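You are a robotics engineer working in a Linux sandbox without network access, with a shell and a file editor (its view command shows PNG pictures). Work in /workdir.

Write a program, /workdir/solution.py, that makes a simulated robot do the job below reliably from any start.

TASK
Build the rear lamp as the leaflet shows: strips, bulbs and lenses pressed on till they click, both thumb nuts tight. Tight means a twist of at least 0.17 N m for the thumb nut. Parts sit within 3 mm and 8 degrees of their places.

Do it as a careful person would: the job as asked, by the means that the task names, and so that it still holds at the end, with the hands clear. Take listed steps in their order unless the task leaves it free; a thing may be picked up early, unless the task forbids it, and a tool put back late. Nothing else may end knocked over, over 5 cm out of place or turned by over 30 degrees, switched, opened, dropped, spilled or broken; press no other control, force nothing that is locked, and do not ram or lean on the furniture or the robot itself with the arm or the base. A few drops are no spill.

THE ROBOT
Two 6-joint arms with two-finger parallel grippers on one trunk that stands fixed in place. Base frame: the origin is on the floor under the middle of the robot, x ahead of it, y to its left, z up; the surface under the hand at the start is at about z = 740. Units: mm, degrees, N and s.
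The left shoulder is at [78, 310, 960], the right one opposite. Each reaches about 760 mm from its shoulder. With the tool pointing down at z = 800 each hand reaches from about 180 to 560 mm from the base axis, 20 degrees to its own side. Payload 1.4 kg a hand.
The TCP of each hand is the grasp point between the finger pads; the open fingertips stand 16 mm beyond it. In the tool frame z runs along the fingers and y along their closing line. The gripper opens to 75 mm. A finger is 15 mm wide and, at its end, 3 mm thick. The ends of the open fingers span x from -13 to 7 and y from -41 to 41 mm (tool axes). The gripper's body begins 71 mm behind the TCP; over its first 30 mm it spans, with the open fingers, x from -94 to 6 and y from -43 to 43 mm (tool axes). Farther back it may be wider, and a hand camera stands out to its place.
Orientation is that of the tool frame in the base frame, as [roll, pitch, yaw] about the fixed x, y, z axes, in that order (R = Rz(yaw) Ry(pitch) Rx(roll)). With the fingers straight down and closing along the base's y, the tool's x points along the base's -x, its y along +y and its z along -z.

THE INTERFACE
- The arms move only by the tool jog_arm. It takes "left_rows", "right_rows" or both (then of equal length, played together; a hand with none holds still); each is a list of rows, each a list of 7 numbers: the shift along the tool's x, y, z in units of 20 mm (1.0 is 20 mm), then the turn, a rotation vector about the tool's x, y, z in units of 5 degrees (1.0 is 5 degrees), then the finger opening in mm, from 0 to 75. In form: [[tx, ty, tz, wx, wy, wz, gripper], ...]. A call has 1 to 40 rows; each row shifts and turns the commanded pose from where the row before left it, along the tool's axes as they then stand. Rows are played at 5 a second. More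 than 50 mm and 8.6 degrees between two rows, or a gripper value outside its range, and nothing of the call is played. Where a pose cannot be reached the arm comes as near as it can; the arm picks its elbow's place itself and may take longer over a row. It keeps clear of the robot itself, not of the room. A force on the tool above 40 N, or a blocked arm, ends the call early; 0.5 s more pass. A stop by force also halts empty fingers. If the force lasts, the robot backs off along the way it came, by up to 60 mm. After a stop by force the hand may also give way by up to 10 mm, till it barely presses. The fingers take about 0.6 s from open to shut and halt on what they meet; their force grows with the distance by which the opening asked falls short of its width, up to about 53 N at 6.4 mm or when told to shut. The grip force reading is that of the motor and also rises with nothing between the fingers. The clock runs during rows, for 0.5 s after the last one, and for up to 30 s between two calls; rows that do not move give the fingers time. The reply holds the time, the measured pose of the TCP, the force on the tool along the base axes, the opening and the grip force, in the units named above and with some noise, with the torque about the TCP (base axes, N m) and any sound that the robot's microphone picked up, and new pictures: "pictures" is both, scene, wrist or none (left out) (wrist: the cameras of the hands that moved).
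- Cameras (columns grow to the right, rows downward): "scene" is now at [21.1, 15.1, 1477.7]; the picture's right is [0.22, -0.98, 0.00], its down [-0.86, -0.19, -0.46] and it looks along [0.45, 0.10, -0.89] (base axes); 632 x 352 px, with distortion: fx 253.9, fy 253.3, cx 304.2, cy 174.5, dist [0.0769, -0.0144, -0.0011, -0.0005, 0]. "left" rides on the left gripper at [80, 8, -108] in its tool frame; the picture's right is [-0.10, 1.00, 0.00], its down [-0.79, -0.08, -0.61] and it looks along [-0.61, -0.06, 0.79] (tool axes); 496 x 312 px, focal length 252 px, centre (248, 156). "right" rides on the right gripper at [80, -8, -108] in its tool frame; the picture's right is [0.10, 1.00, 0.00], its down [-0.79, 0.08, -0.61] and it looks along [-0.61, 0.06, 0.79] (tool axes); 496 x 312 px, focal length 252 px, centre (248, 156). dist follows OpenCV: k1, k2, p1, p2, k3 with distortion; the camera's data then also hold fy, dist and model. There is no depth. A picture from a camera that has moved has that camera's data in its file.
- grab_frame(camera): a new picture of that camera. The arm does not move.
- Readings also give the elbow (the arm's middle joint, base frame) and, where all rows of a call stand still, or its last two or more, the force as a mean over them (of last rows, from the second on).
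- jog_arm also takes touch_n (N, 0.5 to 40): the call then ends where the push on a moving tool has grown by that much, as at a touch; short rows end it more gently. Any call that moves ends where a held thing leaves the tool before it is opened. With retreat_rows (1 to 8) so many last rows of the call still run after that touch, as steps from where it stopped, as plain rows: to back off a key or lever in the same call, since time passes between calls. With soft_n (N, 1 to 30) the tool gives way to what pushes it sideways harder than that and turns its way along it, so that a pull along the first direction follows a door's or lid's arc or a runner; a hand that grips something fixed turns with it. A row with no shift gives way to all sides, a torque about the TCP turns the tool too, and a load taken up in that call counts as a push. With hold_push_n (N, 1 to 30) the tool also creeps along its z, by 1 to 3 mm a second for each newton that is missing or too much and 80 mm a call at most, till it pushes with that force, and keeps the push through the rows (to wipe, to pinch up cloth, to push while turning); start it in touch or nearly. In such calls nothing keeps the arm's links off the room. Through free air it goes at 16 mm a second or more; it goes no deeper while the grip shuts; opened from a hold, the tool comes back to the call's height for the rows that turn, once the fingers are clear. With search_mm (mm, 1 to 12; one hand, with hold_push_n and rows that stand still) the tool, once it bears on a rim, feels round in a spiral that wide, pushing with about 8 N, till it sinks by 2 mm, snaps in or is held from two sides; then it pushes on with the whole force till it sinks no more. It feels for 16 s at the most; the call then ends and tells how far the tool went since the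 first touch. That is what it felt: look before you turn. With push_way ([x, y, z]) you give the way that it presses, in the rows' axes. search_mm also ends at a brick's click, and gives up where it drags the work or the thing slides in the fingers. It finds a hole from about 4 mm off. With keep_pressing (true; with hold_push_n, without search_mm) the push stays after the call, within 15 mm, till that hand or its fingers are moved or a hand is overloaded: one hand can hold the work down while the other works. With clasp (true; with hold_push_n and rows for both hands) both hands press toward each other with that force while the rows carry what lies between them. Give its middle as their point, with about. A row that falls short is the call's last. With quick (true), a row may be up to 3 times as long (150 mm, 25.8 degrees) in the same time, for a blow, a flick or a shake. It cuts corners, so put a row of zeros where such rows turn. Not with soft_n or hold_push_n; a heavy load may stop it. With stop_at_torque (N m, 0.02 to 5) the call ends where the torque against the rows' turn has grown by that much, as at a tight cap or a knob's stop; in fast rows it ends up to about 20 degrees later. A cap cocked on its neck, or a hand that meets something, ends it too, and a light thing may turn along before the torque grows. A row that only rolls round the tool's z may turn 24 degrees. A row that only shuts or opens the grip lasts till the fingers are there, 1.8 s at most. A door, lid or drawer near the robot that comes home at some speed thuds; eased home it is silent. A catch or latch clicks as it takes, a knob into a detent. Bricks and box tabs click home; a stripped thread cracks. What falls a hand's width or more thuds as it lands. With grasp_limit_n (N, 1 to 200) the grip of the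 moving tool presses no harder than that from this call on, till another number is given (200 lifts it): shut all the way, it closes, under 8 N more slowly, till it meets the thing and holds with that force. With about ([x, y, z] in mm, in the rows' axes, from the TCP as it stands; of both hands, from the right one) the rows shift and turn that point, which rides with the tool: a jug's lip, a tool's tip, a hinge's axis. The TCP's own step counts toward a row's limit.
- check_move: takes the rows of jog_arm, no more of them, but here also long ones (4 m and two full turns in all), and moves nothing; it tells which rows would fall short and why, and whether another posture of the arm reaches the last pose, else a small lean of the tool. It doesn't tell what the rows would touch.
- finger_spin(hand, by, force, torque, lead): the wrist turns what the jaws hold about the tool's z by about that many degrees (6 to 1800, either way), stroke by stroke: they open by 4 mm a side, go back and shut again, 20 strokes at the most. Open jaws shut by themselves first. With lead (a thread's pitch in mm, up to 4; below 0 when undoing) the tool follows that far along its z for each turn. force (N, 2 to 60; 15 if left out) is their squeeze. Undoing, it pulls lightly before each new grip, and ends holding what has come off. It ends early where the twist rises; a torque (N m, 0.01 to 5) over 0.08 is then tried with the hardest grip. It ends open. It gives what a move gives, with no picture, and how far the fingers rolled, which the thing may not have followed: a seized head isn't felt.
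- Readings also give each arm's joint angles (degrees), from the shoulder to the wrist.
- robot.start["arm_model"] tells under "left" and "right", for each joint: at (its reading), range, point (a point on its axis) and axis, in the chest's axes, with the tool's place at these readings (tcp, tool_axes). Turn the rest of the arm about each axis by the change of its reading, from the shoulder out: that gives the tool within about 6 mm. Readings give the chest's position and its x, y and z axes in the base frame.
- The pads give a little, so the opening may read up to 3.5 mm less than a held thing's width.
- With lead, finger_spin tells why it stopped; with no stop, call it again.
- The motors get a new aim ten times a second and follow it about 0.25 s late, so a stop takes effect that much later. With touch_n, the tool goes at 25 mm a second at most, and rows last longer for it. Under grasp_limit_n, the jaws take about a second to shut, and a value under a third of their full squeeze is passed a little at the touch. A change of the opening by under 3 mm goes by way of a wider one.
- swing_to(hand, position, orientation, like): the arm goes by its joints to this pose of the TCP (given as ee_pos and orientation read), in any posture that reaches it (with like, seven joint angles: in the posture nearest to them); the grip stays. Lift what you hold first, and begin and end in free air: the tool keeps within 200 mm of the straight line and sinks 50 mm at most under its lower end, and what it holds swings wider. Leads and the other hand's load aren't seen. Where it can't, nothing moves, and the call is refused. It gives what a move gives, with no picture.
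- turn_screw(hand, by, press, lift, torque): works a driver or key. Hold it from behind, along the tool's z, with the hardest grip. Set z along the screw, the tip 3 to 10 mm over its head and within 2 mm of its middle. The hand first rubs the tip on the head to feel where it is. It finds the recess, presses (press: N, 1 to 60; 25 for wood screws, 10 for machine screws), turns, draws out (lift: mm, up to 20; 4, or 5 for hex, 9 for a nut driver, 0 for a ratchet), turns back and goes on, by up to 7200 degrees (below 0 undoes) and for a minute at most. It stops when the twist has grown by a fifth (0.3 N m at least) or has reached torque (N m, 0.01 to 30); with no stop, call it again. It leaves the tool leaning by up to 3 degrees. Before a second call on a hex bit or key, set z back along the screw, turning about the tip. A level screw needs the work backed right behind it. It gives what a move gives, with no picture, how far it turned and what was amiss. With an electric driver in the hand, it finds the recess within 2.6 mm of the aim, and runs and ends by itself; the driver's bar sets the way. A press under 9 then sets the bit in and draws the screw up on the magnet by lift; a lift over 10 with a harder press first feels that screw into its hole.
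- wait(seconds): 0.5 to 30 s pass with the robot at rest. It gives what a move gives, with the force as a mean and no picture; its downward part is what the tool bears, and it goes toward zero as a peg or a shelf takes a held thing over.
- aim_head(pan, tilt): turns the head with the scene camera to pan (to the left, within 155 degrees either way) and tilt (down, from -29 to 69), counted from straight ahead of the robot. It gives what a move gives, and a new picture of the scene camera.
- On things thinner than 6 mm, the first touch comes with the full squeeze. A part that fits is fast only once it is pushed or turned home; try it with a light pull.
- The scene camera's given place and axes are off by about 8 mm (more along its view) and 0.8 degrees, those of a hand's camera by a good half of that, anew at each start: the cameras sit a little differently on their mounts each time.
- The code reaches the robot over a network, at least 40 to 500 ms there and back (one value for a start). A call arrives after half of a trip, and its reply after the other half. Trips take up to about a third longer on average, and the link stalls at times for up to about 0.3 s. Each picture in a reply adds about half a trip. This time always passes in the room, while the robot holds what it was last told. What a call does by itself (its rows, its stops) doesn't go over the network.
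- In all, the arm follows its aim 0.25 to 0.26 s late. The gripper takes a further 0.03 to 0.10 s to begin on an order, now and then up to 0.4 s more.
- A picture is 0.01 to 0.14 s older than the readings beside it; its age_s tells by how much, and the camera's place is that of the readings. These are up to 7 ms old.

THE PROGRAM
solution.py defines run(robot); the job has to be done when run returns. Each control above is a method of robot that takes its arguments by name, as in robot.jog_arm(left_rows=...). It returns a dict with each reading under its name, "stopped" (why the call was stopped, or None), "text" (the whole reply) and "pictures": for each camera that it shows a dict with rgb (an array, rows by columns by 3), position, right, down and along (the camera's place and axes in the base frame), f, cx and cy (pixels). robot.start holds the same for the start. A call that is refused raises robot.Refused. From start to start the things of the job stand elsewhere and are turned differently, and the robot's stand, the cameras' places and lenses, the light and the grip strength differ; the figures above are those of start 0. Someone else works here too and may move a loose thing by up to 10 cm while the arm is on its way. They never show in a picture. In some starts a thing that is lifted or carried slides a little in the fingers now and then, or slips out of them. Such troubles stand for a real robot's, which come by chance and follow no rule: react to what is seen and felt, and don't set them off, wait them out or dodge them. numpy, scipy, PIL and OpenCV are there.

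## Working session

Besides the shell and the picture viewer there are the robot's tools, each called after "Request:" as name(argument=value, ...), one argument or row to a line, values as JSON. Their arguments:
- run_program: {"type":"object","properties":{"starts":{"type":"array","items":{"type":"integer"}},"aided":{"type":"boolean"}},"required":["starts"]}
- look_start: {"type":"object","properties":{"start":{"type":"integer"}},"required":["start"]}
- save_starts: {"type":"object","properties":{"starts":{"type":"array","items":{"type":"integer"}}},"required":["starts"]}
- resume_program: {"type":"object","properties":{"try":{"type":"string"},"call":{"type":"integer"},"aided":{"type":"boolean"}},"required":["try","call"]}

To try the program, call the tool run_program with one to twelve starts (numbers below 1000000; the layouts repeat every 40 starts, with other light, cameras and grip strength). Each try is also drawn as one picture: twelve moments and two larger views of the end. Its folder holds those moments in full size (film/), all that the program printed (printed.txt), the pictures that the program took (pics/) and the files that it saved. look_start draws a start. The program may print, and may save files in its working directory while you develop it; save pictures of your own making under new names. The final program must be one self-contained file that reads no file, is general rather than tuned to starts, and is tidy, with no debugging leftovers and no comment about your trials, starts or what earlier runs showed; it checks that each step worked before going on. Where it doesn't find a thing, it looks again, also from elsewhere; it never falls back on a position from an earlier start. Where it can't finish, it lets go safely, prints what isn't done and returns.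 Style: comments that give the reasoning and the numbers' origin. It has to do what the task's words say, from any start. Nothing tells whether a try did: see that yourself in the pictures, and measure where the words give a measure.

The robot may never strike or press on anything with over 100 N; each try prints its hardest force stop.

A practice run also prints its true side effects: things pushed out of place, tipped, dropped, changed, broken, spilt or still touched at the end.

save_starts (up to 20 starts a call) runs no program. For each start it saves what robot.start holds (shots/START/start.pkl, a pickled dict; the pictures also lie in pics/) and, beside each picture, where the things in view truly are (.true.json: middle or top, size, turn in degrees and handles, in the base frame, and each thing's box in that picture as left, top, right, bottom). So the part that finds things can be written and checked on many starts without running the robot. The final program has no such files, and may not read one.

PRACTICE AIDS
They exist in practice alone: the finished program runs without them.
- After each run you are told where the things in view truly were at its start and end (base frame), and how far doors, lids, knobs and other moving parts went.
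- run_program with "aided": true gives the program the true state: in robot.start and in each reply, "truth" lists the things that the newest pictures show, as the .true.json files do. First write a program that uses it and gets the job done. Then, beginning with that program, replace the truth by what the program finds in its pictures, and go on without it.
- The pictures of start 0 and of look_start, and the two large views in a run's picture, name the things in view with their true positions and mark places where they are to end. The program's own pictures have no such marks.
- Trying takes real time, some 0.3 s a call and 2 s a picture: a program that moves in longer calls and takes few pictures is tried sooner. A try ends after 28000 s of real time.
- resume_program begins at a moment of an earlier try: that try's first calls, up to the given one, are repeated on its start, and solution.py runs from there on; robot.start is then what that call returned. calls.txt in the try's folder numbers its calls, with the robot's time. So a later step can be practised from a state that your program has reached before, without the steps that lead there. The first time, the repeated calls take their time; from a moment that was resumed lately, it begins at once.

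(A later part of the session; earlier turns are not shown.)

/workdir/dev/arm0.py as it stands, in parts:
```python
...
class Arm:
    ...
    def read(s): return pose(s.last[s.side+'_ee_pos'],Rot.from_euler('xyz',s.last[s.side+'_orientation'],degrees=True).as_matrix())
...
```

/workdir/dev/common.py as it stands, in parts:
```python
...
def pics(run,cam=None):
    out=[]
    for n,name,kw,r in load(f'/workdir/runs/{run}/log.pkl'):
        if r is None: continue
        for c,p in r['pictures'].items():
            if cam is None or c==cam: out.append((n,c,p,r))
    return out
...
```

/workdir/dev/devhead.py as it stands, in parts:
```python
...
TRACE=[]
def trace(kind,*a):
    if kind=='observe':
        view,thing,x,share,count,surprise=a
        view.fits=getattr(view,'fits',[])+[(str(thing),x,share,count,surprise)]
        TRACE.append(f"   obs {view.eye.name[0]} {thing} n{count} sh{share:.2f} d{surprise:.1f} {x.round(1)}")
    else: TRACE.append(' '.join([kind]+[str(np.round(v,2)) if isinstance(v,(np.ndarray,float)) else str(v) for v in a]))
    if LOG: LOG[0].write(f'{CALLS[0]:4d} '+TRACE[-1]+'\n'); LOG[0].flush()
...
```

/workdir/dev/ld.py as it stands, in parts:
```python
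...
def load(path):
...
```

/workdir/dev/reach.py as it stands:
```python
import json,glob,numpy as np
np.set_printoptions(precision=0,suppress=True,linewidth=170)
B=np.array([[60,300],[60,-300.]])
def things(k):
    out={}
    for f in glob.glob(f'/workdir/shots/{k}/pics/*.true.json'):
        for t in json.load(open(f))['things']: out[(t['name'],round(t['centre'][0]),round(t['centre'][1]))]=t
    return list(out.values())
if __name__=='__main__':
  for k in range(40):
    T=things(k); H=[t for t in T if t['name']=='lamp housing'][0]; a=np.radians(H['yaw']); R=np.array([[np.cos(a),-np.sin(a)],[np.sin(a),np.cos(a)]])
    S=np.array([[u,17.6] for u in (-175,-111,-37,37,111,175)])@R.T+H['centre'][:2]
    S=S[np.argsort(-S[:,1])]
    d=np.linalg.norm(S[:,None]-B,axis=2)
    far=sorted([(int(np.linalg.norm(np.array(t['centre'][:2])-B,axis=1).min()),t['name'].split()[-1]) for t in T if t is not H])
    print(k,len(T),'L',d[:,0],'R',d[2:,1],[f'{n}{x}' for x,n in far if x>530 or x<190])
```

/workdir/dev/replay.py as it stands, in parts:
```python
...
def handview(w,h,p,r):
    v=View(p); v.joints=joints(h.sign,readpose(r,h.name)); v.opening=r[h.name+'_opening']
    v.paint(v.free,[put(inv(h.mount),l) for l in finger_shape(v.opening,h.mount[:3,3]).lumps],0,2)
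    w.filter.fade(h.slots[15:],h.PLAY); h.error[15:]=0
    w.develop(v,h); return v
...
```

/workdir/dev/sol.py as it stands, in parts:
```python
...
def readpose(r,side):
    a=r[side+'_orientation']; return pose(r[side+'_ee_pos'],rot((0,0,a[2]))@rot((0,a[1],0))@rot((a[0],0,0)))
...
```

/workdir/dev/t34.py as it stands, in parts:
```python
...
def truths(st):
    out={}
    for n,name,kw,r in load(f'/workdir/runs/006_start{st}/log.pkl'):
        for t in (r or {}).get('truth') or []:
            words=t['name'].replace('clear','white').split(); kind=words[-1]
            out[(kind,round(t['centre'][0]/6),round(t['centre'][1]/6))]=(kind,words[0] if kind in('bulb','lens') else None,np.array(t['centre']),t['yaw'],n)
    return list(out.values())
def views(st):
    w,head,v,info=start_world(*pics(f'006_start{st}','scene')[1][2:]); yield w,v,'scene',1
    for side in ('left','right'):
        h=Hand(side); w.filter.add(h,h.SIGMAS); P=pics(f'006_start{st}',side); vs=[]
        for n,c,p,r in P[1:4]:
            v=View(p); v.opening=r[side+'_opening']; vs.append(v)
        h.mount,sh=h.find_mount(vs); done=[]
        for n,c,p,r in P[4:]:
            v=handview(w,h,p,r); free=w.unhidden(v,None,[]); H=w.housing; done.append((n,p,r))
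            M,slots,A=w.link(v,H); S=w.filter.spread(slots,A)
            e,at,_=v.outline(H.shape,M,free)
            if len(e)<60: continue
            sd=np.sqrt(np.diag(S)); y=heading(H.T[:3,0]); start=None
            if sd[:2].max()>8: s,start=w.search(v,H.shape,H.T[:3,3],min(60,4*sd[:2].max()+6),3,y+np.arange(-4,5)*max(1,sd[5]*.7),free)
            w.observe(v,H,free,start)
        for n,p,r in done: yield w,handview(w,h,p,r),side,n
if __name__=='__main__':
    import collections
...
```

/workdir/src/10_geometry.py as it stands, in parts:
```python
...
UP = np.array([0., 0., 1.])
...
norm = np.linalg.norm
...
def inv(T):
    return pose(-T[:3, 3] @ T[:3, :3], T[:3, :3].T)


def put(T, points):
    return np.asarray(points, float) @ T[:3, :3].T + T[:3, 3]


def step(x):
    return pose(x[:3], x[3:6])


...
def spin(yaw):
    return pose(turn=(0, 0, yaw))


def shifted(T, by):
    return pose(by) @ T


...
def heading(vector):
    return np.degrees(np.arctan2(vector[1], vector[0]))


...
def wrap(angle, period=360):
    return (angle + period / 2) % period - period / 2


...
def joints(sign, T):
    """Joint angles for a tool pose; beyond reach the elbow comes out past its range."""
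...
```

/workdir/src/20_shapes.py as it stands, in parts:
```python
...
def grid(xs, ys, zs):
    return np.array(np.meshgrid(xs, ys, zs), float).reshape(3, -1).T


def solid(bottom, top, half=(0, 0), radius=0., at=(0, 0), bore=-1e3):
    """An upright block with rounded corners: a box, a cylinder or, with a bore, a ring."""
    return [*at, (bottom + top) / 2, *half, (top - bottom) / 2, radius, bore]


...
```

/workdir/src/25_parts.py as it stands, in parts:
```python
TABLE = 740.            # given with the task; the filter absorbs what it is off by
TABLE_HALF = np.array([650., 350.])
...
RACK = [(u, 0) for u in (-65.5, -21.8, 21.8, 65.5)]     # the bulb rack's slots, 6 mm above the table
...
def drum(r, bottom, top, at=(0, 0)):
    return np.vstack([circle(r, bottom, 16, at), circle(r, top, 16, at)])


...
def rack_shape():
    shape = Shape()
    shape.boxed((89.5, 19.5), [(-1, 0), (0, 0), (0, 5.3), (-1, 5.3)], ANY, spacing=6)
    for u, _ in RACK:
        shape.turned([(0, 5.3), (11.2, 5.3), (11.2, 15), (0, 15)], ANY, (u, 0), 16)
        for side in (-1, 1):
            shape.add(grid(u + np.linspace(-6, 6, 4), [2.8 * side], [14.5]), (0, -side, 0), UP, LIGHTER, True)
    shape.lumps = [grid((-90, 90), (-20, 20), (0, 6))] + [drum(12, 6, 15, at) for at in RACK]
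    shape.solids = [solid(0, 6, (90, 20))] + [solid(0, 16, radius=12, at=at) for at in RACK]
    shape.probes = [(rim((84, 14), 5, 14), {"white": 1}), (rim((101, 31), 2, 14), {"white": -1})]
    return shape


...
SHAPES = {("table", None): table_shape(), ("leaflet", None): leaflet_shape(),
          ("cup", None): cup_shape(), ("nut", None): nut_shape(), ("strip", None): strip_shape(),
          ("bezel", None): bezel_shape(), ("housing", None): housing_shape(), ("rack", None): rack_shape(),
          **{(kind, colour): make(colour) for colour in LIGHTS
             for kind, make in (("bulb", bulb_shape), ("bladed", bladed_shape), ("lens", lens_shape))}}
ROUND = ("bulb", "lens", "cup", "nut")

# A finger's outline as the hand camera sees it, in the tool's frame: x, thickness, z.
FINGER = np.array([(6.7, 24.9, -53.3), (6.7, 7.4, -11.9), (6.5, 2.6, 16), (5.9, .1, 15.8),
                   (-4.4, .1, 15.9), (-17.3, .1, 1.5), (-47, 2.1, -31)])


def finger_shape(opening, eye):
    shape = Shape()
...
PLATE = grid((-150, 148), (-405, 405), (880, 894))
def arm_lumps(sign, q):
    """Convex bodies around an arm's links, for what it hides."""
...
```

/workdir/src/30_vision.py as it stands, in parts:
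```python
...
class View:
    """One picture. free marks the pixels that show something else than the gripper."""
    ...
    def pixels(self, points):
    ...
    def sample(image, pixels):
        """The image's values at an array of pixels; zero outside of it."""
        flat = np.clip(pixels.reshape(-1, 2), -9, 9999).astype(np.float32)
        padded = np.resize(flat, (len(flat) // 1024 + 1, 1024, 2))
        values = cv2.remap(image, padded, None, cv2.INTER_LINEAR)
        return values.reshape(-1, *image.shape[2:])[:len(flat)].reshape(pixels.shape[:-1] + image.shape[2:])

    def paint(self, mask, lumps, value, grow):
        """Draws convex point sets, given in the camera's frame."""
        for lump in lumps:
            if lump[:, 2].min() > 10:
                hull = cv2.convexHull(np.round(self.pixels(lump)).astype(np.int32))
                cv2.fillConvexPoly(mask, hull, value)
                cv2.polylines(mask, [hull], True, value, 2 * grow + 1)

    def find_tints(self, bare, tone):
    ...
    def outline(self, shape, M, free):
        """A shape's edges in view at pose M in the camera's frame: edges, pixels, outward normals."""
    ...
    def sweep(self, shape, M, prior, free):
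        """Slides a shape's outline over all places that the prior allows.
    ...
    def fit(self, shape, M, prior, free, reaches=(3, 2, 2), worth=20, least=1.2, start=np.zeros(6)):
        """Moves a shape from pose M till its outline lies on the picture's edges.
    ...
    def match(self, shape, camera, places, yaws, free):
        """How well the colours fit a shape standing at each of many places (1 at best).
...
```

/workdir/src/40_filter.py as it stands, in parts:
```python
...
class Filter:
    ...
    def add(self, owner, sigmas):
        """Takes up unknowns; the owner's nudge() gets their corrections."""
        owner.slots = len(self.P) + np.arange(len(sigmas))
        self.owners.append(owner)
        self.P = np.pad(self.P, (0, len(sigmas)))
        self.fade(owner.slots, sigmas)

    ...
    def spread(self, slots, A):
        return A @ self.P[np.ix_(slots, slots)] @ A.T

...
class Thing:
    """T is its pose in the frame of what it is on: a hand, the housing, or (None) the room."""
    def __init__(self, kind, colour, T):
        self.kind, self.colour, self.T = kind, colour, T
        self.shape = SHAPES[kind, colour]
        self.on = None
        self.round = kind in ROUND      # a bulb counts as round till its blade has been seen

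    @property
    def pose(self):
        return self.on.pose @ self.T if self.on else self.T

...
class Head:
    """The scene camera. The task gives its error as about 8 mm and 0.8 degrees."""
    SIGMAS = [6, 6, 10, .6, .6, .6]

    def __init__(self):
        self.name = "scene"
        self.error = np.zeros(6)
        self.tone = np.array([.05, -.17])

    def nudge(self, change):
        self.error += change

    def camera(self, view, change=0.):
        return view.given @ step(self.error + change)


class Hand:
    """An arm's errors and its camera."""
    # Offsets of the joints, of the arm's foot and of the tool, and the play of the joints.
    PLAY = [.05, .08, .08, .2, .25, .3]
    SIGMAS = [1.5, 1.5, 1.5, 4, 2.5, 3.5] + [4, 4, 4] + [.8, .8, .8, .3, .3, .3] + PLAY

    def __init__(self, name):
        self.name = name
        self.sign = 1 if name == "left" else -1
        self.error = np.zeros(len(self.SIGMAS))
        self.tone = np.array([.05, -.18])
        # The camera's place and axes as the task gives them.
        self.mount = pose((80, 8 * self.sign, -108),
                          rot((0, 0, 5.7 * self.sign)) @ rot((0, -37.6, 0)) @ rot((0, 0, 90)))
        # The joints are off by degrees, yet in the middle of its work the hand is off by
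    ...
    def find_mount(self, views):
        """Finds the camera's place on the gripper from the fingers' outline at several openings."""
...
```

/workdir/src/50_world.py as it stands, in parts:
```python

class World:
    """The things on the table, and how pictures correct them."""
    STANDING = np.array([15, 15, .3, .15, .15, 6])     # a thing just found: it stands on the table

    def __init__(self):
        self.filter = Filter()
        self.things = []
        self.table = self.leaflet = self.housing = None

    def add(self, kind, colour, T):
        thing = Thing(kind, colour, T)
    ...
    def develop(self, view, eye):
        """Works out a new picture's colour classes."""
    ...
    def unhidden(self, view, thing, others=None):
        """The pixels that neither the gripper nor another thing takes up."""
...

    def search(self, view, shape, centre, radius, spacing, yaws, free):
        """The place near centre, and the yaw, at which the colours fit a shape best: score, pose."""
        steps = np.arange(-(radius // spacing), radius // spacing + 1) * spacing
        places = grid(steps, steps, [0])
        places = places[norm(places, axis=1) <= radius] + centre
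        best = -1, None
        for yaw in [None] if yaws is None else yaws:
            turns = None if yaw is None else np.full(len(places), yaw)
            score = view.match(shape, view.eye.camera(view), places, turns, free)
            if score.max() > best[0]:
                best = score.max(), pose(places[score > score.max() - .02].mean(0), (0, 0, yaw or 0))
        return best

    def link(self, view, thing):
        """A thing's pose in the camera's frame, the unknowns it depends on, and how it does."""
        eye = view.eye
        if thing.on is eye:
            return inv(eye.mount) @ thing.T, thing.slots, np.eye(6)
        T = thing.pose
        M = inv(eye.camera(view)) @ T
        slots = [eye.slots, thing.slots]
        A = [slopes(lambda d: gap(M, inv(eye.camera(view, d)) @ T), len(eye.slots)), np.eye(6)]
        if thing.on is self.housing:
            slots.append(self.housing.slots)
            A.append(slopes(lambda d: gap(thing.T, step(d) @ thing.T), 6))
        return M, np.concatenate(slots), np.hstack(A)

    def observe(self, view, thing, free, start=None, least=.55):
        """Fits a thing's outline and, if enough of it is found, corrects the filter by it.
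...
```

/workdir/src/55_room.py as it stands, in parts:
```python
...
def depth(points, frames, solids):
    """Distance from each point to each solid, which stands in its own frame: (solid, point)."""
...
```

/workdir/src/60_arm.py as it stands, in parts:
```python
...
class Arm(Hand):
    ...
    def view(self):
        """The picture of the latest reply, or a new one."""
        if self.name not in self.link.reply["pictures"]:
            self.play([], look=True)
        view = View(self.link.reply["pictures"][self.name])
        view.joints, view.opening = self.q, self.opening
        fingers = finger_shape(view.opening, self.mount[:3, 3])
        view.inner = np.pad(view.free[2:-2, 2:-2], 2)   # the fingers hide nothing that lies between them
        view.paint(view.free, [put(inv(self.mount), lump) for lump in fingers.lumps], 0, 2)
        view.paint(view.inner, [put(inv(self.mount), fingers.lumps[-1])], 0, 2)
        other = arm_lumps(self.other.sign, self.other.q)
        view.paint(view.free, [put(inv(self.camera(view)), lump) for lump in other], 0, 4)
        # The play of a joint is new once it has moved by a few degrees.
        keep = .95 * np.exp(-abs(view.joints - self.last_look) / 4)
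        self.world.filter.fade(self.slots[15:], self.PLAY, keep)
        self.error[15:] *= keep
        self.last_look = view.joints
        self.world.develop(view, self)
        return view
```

View /workdir/v/a.png

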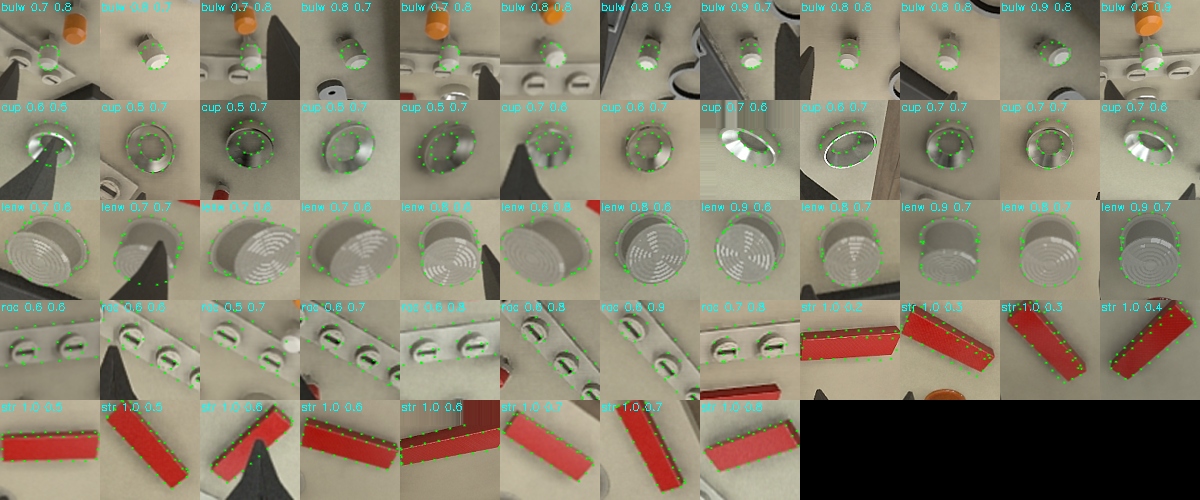

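```bash
cd /workdir && python - <<'E'
import re
def sub(f,a,b,n=1):
    s=open(f).read(); assert s.count(a)>=1,(f,a); open(f,'w').write(s.replace(a,b,n))
sub('src/30_vision.py','''        for lump in lumps:
            if lump[:, 2].min() > 10:
                hull''','''        for lump in lumps:
            front, back = lump[lump[:, 2] > 10, None], lump[lump[:, 2] <= 10]
            if len(front):      # what lies behind the camera is cut off
                cuts = front + (back - front) * (front[..., 2:] - 10) / (front - back)[..., 2:]
                lump = np.vstack([front[:, 0], cuts.reshape(-1, 3)])
                hull''')
sub('src/25_parts.py','''    shape.lumps = [grid((-90, 90), (-20, 20), (0, 6))] + [drum(12, 6, 15, at) for at in RACK]
''','')
sub('src/60_arm.py','''        other = arm_lumps(self.other.sign, self.other.q)
''','''        other = [PLATE, *arm_lumps(self.other.sign, self.other.q)]
''')
sub('src/40_filter.py','''        self.round = kind in ROUND      # a bulb counts as round till its blade has been seen
''','''        self.round = kind in ROUND      # a bulb counts as round till its blade has been seen
        self.belief = 0.                # grows with each picture that shows it
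''')
sub('src/40_filter.py','''    SIGMAS = [6, 6, 10, .6, .6, .6]
''','''    SIGMAS = [6, 6, 10, .6, .6, .6]
    RANGE = 1300
''')
sub('src/40_filter.py','''[.8, .8, .8, .3, .3, .3] + PLAY
''','''[.8, .8, .8, .3, .3, .3] + PLAY
    RANGE = 450     # at this distance a bulb is 10 pixels wide
''')
s=open('src/50_world.py').read()
a=s.index('    def search('); b=s.index('    def link(')
s=s[:a]+'''    def search(self, view, shape, T, radius, spacing, turns, free):
        """Where near pose T the colours fit a shape best: score, pose. Round shapes have no turns."""
        steps = np.arange(-(radius // spacing), radius // spacing + 1) * spacing
        shifts = grid(steps, steps, [0])
        shifts = shifts[norm(shifts, axis=1) <= radius]
        yaws = [None] if turns is None else [np.full(len(shifts), heading(T[:3, 0]) + turn) for turn in turns]
        scores = np.array([view.match(shape, view.eye.camera(view), T[:3, 3] + shifts, yaw, free) for yaw in yaws])
        turns = np.array([0] if turns is None else turns)
        near = abs(turns - turns[scores.max(1).argmax()]) < 20
        turn, shift = np.nonzero((scores > scores.max() - .02) & near[:, None])     # the middle of the peak
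        return scores.max(), shifted(T, shifts[shift].mean(0)) @ spin(turns[turn].mean())

'''+s[b:]
s+='''
    def recognise(self, view, kind, colour, T, radius, swing, free):
        """Looks for a part near pose T by its colours, then by its outline.

        Returns the pose if both fit well enough, else None, and the colours' share of enough.
        """
        shape, (tints, edges) = SHAPES[kind, colour], EVIDENT[kind, colour][1:]
        turns = None if kind in ROUND else np.arange(-swing, swing + 1, 1.5)
        score, T = self.search(view, shape, T, radius, 1.5, turns, free)
        if score < tints:
            return None, score / tints
        M, prior = inv(view.eye.camera(view)) @ T, np.diag(np.square([3, 3, 2, .3, .3, 2]))
        x, _, share, _ = view.fit(shape, M, prior, free, (4, 3, 2, 2), start=view.sweep(shape, M, prior, free)[0])
        trace("recognise", kind, colour, T[:2, 3], score, share)
        return T @ step(x) if share > edges else None, score / tints

    def shown(self, view, shape, T, free):
        """The share of a shape that a picture shows, from near enough and steeply enough above."""
        camera = view.eye.camera(view)
        at = view.pixels(put(inv(camera) @ T, np.vstack([points for points, _ in shape.probes])))
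        return (view.sample(free, at) > 0).mean() * well_seen(camera, T[:3, 3], view.eye.RANGE)

    def verify(self, view, thing):
        """Checks that a loose thing is where it was; one that is plainly gone is forgotten."""
        free = self.unhidden(view, thing)
        shown = self.shown(view, thing.shape, thing.T, free)
        if shown < .3:
            return False
        doubt = np.sqrt(np.diag(self.filter.spread(*self.link(view, thing)[1:])))
        T, score = self.recognise(view, thing.kind, thing.colour, thing.T, min(3 * doubt[:2].max() + 3, 30),
                                  1.5 * round(min(2 * doubt[5], 9)), free)
        found = T is not None and self.observe(view, thing, free, T, least=.4)
        if found:
            thing.belief = min(thing.belief + 1, 4)
        elif shown > .6 or score < .4:
            thing.belief -= 4 if score < .6 else .5
        if thing.belief <= 0:
            trace("forget", str(thing), thing.T[:2, 3], shown, score)
            self.things.remove(thing)
        return found

    def loose(self):
        return [thing for thing in self.things if (thing.kind, thing.colour) in EVIDENT and not thing.on]

    def count(self, kind, colour):
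        return sum((thing.kind, thing.colour) == (kind, colour) for thing in self.things)

    def discover(self, view, kind, colour):
        """Finds more parts of one sort. Each takes the place of smaller ones, as they may be bits of it."""
        shape, camera, sorts = SHAPES[kind, colour], view.eye.camera(view), list(EVIDENT)
        smaller = [thing for thing in self.loose() if sorts.index((thing.kind, thing.colour)) > sorts.index((kind, colour))]
        free = self.unhidden(view, None, [thing for thing in self.things if thing not in smaller])
        spacing = 3 if kind in ROUND else 6
        places = put(self.table.T, grid(*(np.arange(-half, half, spacing) for half in TABLE_HALF), [0]))
        places = places[well_seen(camera, places, view.eye.RANGE)]
        # Only where a few of a shape's own points show the right colours is the whole of it tried.
        points, weights = shape.probes[0]
        tint = free * sum(weight * view.tints[name] for name, weight in weights.items())
        tint = cv2.dilate(tint, np.ones((9, 9))) if kind == "cup" else tint
        places = places[view.sample(tint, view.pixels(put(inv(camera), places + points[:, 2].mean() * UP))) > .3]
        for rack in self.things:
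            if (rack.kind, kind) == ("rack", "bulb"):
                places[:, 2] += 6 * (distance(rack, places + 3 * UP) < 0)
        yaws = [0] if kind in ROUND else np.arange(0, 180, 10 if kind == "strip" else 5)
        scores = np.array([view.match(shape, camera, places, None if kind in ROUND else np.full(len(places), yaw), free)
                           for yaw in yaws]) if len(places) else np.zeros((1, 0))
        best = scores.max(0)
        while best.max(initial=0) > .8 * EVIDENT[kind, colour][1]:
            guess = Thing(kind, colour, pose(places[best.argmax()], (0, 0, yaws[scores[:, best.argmax()].argmax()])))
            best[distance(guess, places + 3 * UP, True) < (9 if kind in ROUND else 30)] = 0
            if self.shown(view, shape, guess.T, free) < .65:
                continue
            guess.T = self.recognise(view, kind, colour, guess.T, 6, 7.5, free)[0]
            if guess.T is None:
                continue
            in_the_way = [thing for thing in self.things if thing is not self.table and overlap(thing, guess)]
            if all(thing in smaller for thing in in_the_way):
                self.things = [thing for thing in self.things if thing not in in_the_way]
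                thing = self.add(kind, colour, pose((*guess.T[:2, 3], round((guess.T[2, 3] - TABLE) / 6) * 6 + TABLE),
                                                    (0, 0, heading(guess.T[:3, 0]))))
                thing.belief = 1
                self.observe(view, thing, free, least=.4)
                trace("discover", str(thing), thing.T[:3, 3], [str(t) for t in in_the_way])

    def scan(self, view, thorough=False):
        """Takes in all that a picture shows of the housing and the loose things; returns those seen."""
        self.observe(view, self.housing, self.unhidden(view, self.housing))
        seen = [thing for thing in sorted(self.loose(), key=lambda thing: -thing.belief) if self.verify(view, thing)]
        for (kind, colour), (number, _, _) in EVIDENT.items():
            if thorough or self.count(kind, colour) < number:
                self.discover(view, kind, colour)
        return seen
'''
s=s.replace('''

class World:''','''

def well_seen(camera, places, reach):
    """Whether places lie within reach of a camera, and more than 36 degrees below it."""
    ray = camera[:3, 3] - places
    return (norm(ray, axis=-1) < reach) & (ray[..., 2] > .6 * norm(ray, axis=-1))


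def distance(thing, points, filled=False):
    """How far points are from a thing; filled counts its bores as solid."""
    solids = np.array(thing.shape.solids)
    solids[:, 7] -= 1e3 * filled
    return depth(points, np.tile(thing.pose, (len(solids), 1, 1)), solids).min(0)


def overlap(a, b):
    """Whether two things would take up the same room. Only a bulb may stand in a bore or in the rack."""
    if {a.kind, b.kind} == {"rack", "bulb"}:
        return abs(a.pose[2, 3] - b.pose[2, 3]) < 3 and any(
            distance(one, put(other.pose, [(0, 0, 3)]))[0] < 0 for one, other in ((a, b), (b, a)))
    return any(distance(one, put(other.pose, [(x + end * length, y, 3) for x, y, _, length, *_ in other.shape.solids
                                              for end in (-1, 0, 1)]), one.kind != "bezel").min() < 5
               for one, other in ((a, b), (b, a)))


class World:''',1)
open('src/50_world.py','w').write(s)
sub('src/25_parts.py','''ROUND = ("bulb", "lens", "cup", "nut")
''','''ROUND = ("bulb", "lens", "cup", "nut")
# The loose things, large ones first: how many there are, and how well colours and outline
# have to fit. The limits lie between what the things score and what anything else does.
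EVIDENT = {("bezel", None): (1, .75, .6), ("strip", None): (2, .85, .5),
           ("lens", "red"): (2, .6, .6), ("lens", "orange"): (1, .6, .6), ("lens", "white"): (1, .5, .52),
           ("cup", None): (4, .5, .55), ("rack", None): (1, .4, .57), ("nut", None): (2, .55, .66),
           ("bulb", "red"): (2, .55, .88), ("bulb", "orange"): (1, .55, .88), ("bulb", "white"): (1, .65, .7)}
''')
E
cd dev && cat > t39.py <<'E'
from replay import *
from t34 import truths
import time
def start_world(p,r):
    w=World(); head=Head(); w.filter.add(head,head.SIGMAS); v=View(p)
    L=[PLATE]+[l for side,sg in (('left',1),('right',-1)) for l in arm_lumps(sg,joints(sg,readpose(r,side)))]
    v.paint(v.free,[put(inv(v.given),l) for l in L],0,2); w.develop(v,head)
    free=w.unhidden(v,None)
    s,T=w.search(v,SHAPES['housing',None],pose((400,250,TABLE)),400,14,range(0,180,10),free)
    s,T=w.search(v,SHAPES['housing',None],T,20,3,np.r_[-8:9:2,172:189:2],free)
    w.housing=w.add('housing',None,T); w.observe(v,w.housing,free,T,least=.3)
    s,T=w.search(v,SHAPES['table',None],pose(T[:3,3],(0,0,wrap(heading(T[:3,0])+90,180)-90)),220,15,np.arange(-12,13,3),free)
    w.table=w.add('table',None,T); w.observe(v,w.table,free,least=.3); w.develop(v,head)
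    s,T=w.search(v,SHAPES['leaflet',None],w.table.T,300,10,np.arange(-12,13,3),free)
    w.leaflet=w.add('leaflet',None,T); w.observe(v,w.leaflet,free,least=.1)
    return w,head,v
def report(w,TT):
    out=[]
    for t in w.loose():
        d=min([norm(c[:2]-t.T[:2,3]) for k,col,c,*_ in TT if (k,col)==(t.kind,t.colour)],default=99)
        out.append(f"{t.kind[:3]}{(t.colour or '')[:1]}:{t.belief:g}"+(f"@{t.T[:2,3].round()}" if d>12 else f"/{d:.0f}"))
    return ' '.join(sorted(out))
if __name__=='__main__':
  for st in map(int,sys.argv[1:]):
    t0=time.time(); TT=truths(st); del TRACE[:]
    w,head,sv=start_world(*pics(f'006_start{st}','scene')[1][2:])
    w.discover(sv,'bezel',None)
    for side in ('left','right'):
        h=Hand(side); w.filter.add(h,h.SIGMAS); P=pics(f'006_start{st}',side); vs=[]
        for n,c,p,r in P[1:4]:
            v=View(p); v.opening=r[side+'_opening']; vs.append(v)
        h.mount,sh=h.find_mount(vs); k=8 if side=='left' else 7
        for i,(n,c,p,r) in enumerate(P[k:k+5]+P[4:k]+P[k+5:]):
            v=handview(w,h,p,r); v.paint(v.free,[put(inv(h.camera(v)),PLATE)],0,4); H=w.housing; trace('VIEW',side,n)
            sd=np.sqrt(np.diag(w.filter.spread(*w.link(v,H)[1:])))
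            if i==0:
                free=w.unhidden(v,H,[]); s,start=w.search(v,H.shape,H.T,min(60,4*sd[:2].max()+6),3,np.arange(-4,5)*max(1,sd[5]*.7),free); w.observe(v,H,free,start)
            else: w.scan(v,True)
            if i==k: print(st,side,report(w,TT))
    print(st,'end',report(w,TT),round(time.time()-t0))
    open(f'/tmp/trace{st}.txt','w').write('\n'.join(TRACE))
    print('   forgot',[l[7:] for l in TRACE if l.startswith('forget')])
E
export OMP_NUM_THREADS=1; python t39.py 41 43 44 > /tmp/o1 2>&1 & python t39.py 47 55 64 > /tmp/o2 2>&1; wait; cat /tmp/o1 /tmp/o2
```

```text
Traceback (most recent call last):
  File "/workdir/dev/t39.py", line 27, in <module>
    w.discover(sv,'bezel',None)
    ~~~~~~~~~~^^^^^^^^^^^^^^^^^
  File "/workdir/src/50_world.py", line 140, in discover
    places = places[well_seen(camera, places, view.eye.RANGE)]
                    ^^^^^^^^^
NameError: name 'well_seen' is not defined
Traceback (most recent call last):
  File "/workdir/dev/t39.py", line 27, in <module>
    w.discover(sv,'bezel',None)
    ~~~~~~~~~~^^^^^^^^^^^^^^^^^
  File "/workdir/src/50_world.py", line 140, in discover
    places = places[well_seen(camera, places, view.eye.RANGE)]
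                    ^^^^^^^^^
NameError: name 'well_seen' is not defined
```

```bash
cd /workdir && python - <<'E'
s=open('src/50_world.py').read()
print(repr(s[:30]))
s='''

def well_seen(camera, places, reach):
    """Whether places lie within reach of a camera, and more than 36 degrees below it."""
    ray = camera[:3, 3] - places
    return (norm(ray, axis=-1) < reach) & (ray[..., 2] > .6 * norm(ray, axis=-1))


def distance(thing, points, filled=False):
    """How far points are from a thing; filled counts its bores as solid."""
    solids = np.array(thing.shape.solids)
    solids[:, 7] -= 1e3 * filled
    return depth(points, np.tile(thing.pose, (len(solids), 1, 1)), solids).min(0)


def overlap(a, b):
    """Whether two things would take up the same room. Only a bulb may stand in a bore or in the rack."""
    if {a.kind, b.kind} == {"rack", "bulb"}:
        return abs(a.pose[2, 3] - b.pose[2, 3]) < 3 and any(
            distance(one, put(other.pose, [(0, 0, 3)]))[0] < 0 for one, other in ((a, b), (b, a)))
    return any(distance(one, put(other.pose, [(x + end * length, y, 3) for x, y, _, length, *_ in other.shape.solids
                                              for end in (-1, 0, 1)]), one.kind != "bezel").min() < 5
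               for one, other in ((a, b), (b, a)))


'''+s.lstrip('\n')
open('src/50_world.py','w').write(s)
E
cd dev; export OMP_NUM_THREADS=1; python t39.py 41 43 44 > /tmp/o1 2>&1 & python t39.py 47 55 64 > /tmp/o2 2>&1; wait; cat /tmp/o1 /tmp/o2
```

```text
'\nclass World:\n    """The thing'
41 left bez:2/3 bulr:1/2 bulr:1/4 bulw:1/3 bulw:1@[173. 708.] cup:1/3 leno:2/2 lenr:2/2 lenw:2/1 nut:3/3
41 right bez:3/2 bulo:4/1 bulr:3/1 bulr:3/2 bulw:4/2 cup:1.5/1 cup:1/2 cup:3/4 leno:4/2 lenr:2/3 lenr:4/3 lenw:3/1 nut:1/2 nut:4/3 rac:2@[380. -25.] str:2@[ 485. -210.] str:4/3
41 end bez:3/3 bulo:4/1 bulr:4/1 bulr:4/2 bulw:4/2 cup:2/1 cup:3/2 cup:3/4 leno:4/3 lenr:2/4 lenr:4/3 lenw:3/1 nut:3/2 nut:4/3 rac:1@[379. -26.] str:4/3 str:4@[ 486. -210.] 13
   forgot ['white bulb [172.44 707.79] 1.0 0.46', 'cup [382.33   0.84] 1.0 0.7']
43 left bez:3/4 bulr:1/8 bulr:4/7 bulw:4/6 cup:1/8 cup:1/8 leno:2/2 lenr:2/6 lenw:2/5 str:1/2
43 right bez:4/3 bulr:4/4 bulr:4/5 bulw:4/4 cup:3/3 cup:4/5 cup:4/8 leno:4/2 lenr:1/1 lenr:4/5 lenw:4/4 nut:1/5 rac:2@[ 475. -176.] str:1@[ 551. -174.] str:2/3
43 end bez:4/3 bulo:1/4 bulr:4/3 bulr:4/4 bulw:4/3 cup:1/8 cup:3/2 cup:4/4 cup:4/7 leno:4/2 lenr:1/1 lenr:4/5 lenw:4/4 nut:3@[ 575. -251.] nut:4/4 str:2/3 str:4@[ 553. -173.] 13
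   forgot ['rack [ 475.96 -175.36] 0.92 0.54']
44 left bez:3/2 bulr:3/1 bulr:3/2 bulw:1@[414. 616.] bulw:4/1 cup:3/3 leno:4/2 lenr:1/2 lenr:2/3 str:1/3
44 right bez:4/1 bulr:4/0 bulr:4/1 bulw:4/1 cup:1/3 cup:2/1 cup:4/1 cup:4/2 leno:4/1 lenr:3/0 lenr:4/1 lenw:2/5 nut:1/1 nut:2@[465.   0.] rac:2@[380. -75.] str:2@[ 273. -131.] str:4/1
44 end bez:4/2 bulo:4/0 bulr:4/1 bulr:4/1 bulw:4/1 cup:3/1 cup:4/0 cup:4/1 cup:4/2 leno:4/1 lenr:3/0 lenr:4/1 lenw:2/4 nut:3/0 nut:4@[465.  -0.] rac:2@[381. -75.] str:2@[ 274. -131.] str:4/1 12
   forgot []
47 left bez:4/5 bulo:0.5/10 bulr:1/11 cup:1.5/12 cup:1/9 lenw:3/9 str:3/8
47 right bez:4/5 bulo:4/9 bulr:3/9 cup:1/10 cup:1/7 cup:1@[636. 331.] cup:4/9 lenr:4/10 lenr:4/10 lenw:1/8 nut:1/9 nut:2@[301. -64.] rac:2@[ 477. -133.] str:4/8 str:4@[ 380. -124.]
47 end bez:4/6 bulo:4/9 bulr:3/9 bulr:4/7 bulw:3/10 cup:1@[636. 330.] cup:2/8 cup:4/9 cup:4/9 lenr:4/10 lenr:4/11 lenw:1/8 nut:3@[301. -65.] nut:4/9 rac:4@[ 478. -134.] str:4/8 str:4@[ 381. -124.] 13
   forgot ['cup [613.11 325.05] 1.0 0.5', 'white lens [366.47 512.95] 1.0 0.0']
55 left bez:4/4 bulo:1/8 cup:2/6 leno:2/5 lenr:2/2 lenw:3/3 nut:1/7 str:3/4
55 right bez:4/2 bulo:3/4 bulr:2/5 bulr:2/5 bulw:2/5 cup:1/6 cup:1/6 cup:2/5 cup:4/3 leno:4/3 lenr:2/4 lenr:3/2 lenw:4/2 nut:4/4 rac:2@[ 475. -227.] str:4/3
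55 end bez:4/3 bulo:4/5 bulr:4/6 bulr:4/6 bulw:4/5 cup:2/3 cup:3/7 cup:4/2 cup:4/6 leno:4/2 lenr:2/3 lenr:3/2 lenw:4/2 nut:3@[ 457. -380.] nut:4/4 rac:1@[ 474. -226.] str:2@[ 584. -290.] str:4/3 13
   forgot ['rack [ 475.7  -226.83] 0.63 0.42']
64 left bez:4/4 bulr:2/5 cup:2/5 lenr:2/3 lenw:2/4 str:2/2
64 right bez:4/3 bulr:3/3 bulr:4/3 bulw:2/3 cup:1/4 cup:2/3 cup:3/5 cup:4/4 leno:3/4 lenr:2/4 lenr:4/4 lenw:3/4 nut:1@[486. -89.] rac:3@[ 428. -174.] str:4/3
64 end bez:4/3 bulr:4/3 bulr:4/3 bulw:4/3 cup:3/5 cup:4/3 cup:4/3 cup:4/5 leno:3/4 lenr:2/5 lenr:4/5 lenw:3/4 nut:1/3 nut:4@[487. -88.] rac:4@[ 428. -173.] str:4/4 12
   forgot []
```

```bash
cd /workdir/dev; export OMP_NUM_THREADS=1; python - <<'E'
from t34 import *
for st,key in ((64,('bulb','orange')),(47,('lens','orange')),(47,('lens','white')),(43,('bulb','orange')),(43,('cup',None))):
    print(st,key,[(c.tolist(),n) for k,col,c,y,n in truths(st) if (k,col)==key])
E
grep -E "recognise (bulb|lens) orange" /tmp/trace64.txt | awk '{print $2,$3,$4,$5,$6,$7,$8}' | sort | head -30; echo;  grep -E "recognise lens orange" /tmp/trace47.txt | head
```

```text
64 ('bulb', 'orange') [([295.0, 104.0, 757.0], 65)]
47 ('lens', 'orange') [([597.0, 646.0, 760.0], 64)]
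47 ('lens', 'white') [([364.0, 522.0, 760.0], 32), ([358.0, 552.0, 760.0], 33), ([351.0, 593.0, 760.0], 64)]
43 ('bulb', 'orange') [([627.0, -239.0, 757.0], 66)]
43 ('cup', None) [([521.0, 516.0, 747.0], 66), ([613.0, 483.0, 747.0], 66), ([418.0, -96.0, 747.0], 66), ([359.0, -317.0, 747.0], 66)]
bulb orange [290.64 104.44] 0.97 1.0 
bulb orange [291.28 103.84] 1.0 1.0 
bulb orange [292.22 104.77] 1.0 1.0 
bulb orange [292.51 100.71] 0.96 1.0 
bulb orange [532.43 372.97] 0.77 0.47 
bulb orange [536.35 349.54] 0.65 0.29 
lens orange [563.77 366.47] 0.95 0.91 
lens orange [565.48 363.81] 0.96 0.85 
lens orange [565.88 365.88] 0.95 0.82 
```

```bash
cd /workdir/dev; python - <<'E'
import pickle,numpy as np
from reach import things
for k in range(0,40):
    s=pickle.load(open(f'/workdir/shots/{k}/start.pkl','rb')); H=[t for t in things(k) if t['name']=='lamp housing'][0]
    print(k,s['head pan, tilt'],[int(c) for c in H['centre'][:2]],int(H['yaw']),end=' | ' if k%3<2 else '\n')
print(s.keys())
E
```

```text
0 [12.6, 62.3] [435, 150] -90 | 1 [27.5, 65.2] [365, 285] -89 | 2 [30.2, 62.3] [450, 305] -90
3 [11.3, 61.2] [529, 200] 91 | 4 [19.9, 63.8] [385, 250] -90 | 5 [30.7, 65.3] [365, 282] -95
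6 [21.3, 60.8] [519, 296] 85 | 7 [13.8, 59.8] [480, 225] -95 | 8 [13.0, 60.0] [473, 116] -93
9 [16.1, 67.6] [415, 167] -92 | 10 [11.7, 60.9] [433, 223] -90 | 11 [21.0, 64.8] [385, 250] -90
12 [18.2, 61.5] [420, 288] -92 | 13 [14.6, 62.6] [488, 105] 87 | 14 [39.3, 61.1] [385, 150] -90
15 [15.1, 60.9] [501, 94] -84 | 16 [14.8, 61.6] [485, 150] -90 | 17 [32.8, 63.1] [381, 243] -88
18 [16.2, 63.5] [432, 188] -88 | 19 [17.0, 61.6] [485, 100] -90 | 20 [19.0, 64.7] [378, 191] -93
21 [24.4, 64.4] [420, 253] -84 | 22 [14.1, 60.7] [475, 131] -91 | 23 [36.1, 56.8] [424, 159] -92
24 [2.8, 63.3] [407, 140] -92 | 25 [18.6, 61.1] [502, 288] -91 | 26 [8.4, 64.6] [454, 122] -96
27 [12.4, 65.5] [385, 150] -90 | 28 [56.1, 60.7] [272, 484] -45 | 29 [3.1, 54.7] [406, 139] -89
30 [12.5, 65.1] [372, 146] -92 | 31 [19.0, 54.7] [429, 220] -86 | 32 [13.8, 66.0] [404, 151] -89
33 [26.9, 61.6] [431, 276] -89 | 34 [15.2, 59.5] [465, 250] -89 | 35 [23.5, 66.6] [362, 158] -92
36 [18.3, 60.5] [461, 247] -92 | 37 [15.8, 62.9] [431, 194] -91 | 38 [16.7, 62.2] [436, 186] -89
39 [21.9, 63.0] [435, 250] -90 | dict_keys(['stopped', 'text', 't', 'left_ee_pos', 'left_orientation', 'left_force', 'left_wrist_torque', 'left_opening', 'left_grip_force', 'left_joint angles', 'left_elbow', 'right_ee_pos', 'right_orientation', 'right_force', 'right_wrist_torque', 'right_opening', 'right_grip_force', 'right_joint angles', 'right_elbow', 'chest position', 'chest axes', 'head pan, tilt', 'pictures', 'arm_model'])
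```

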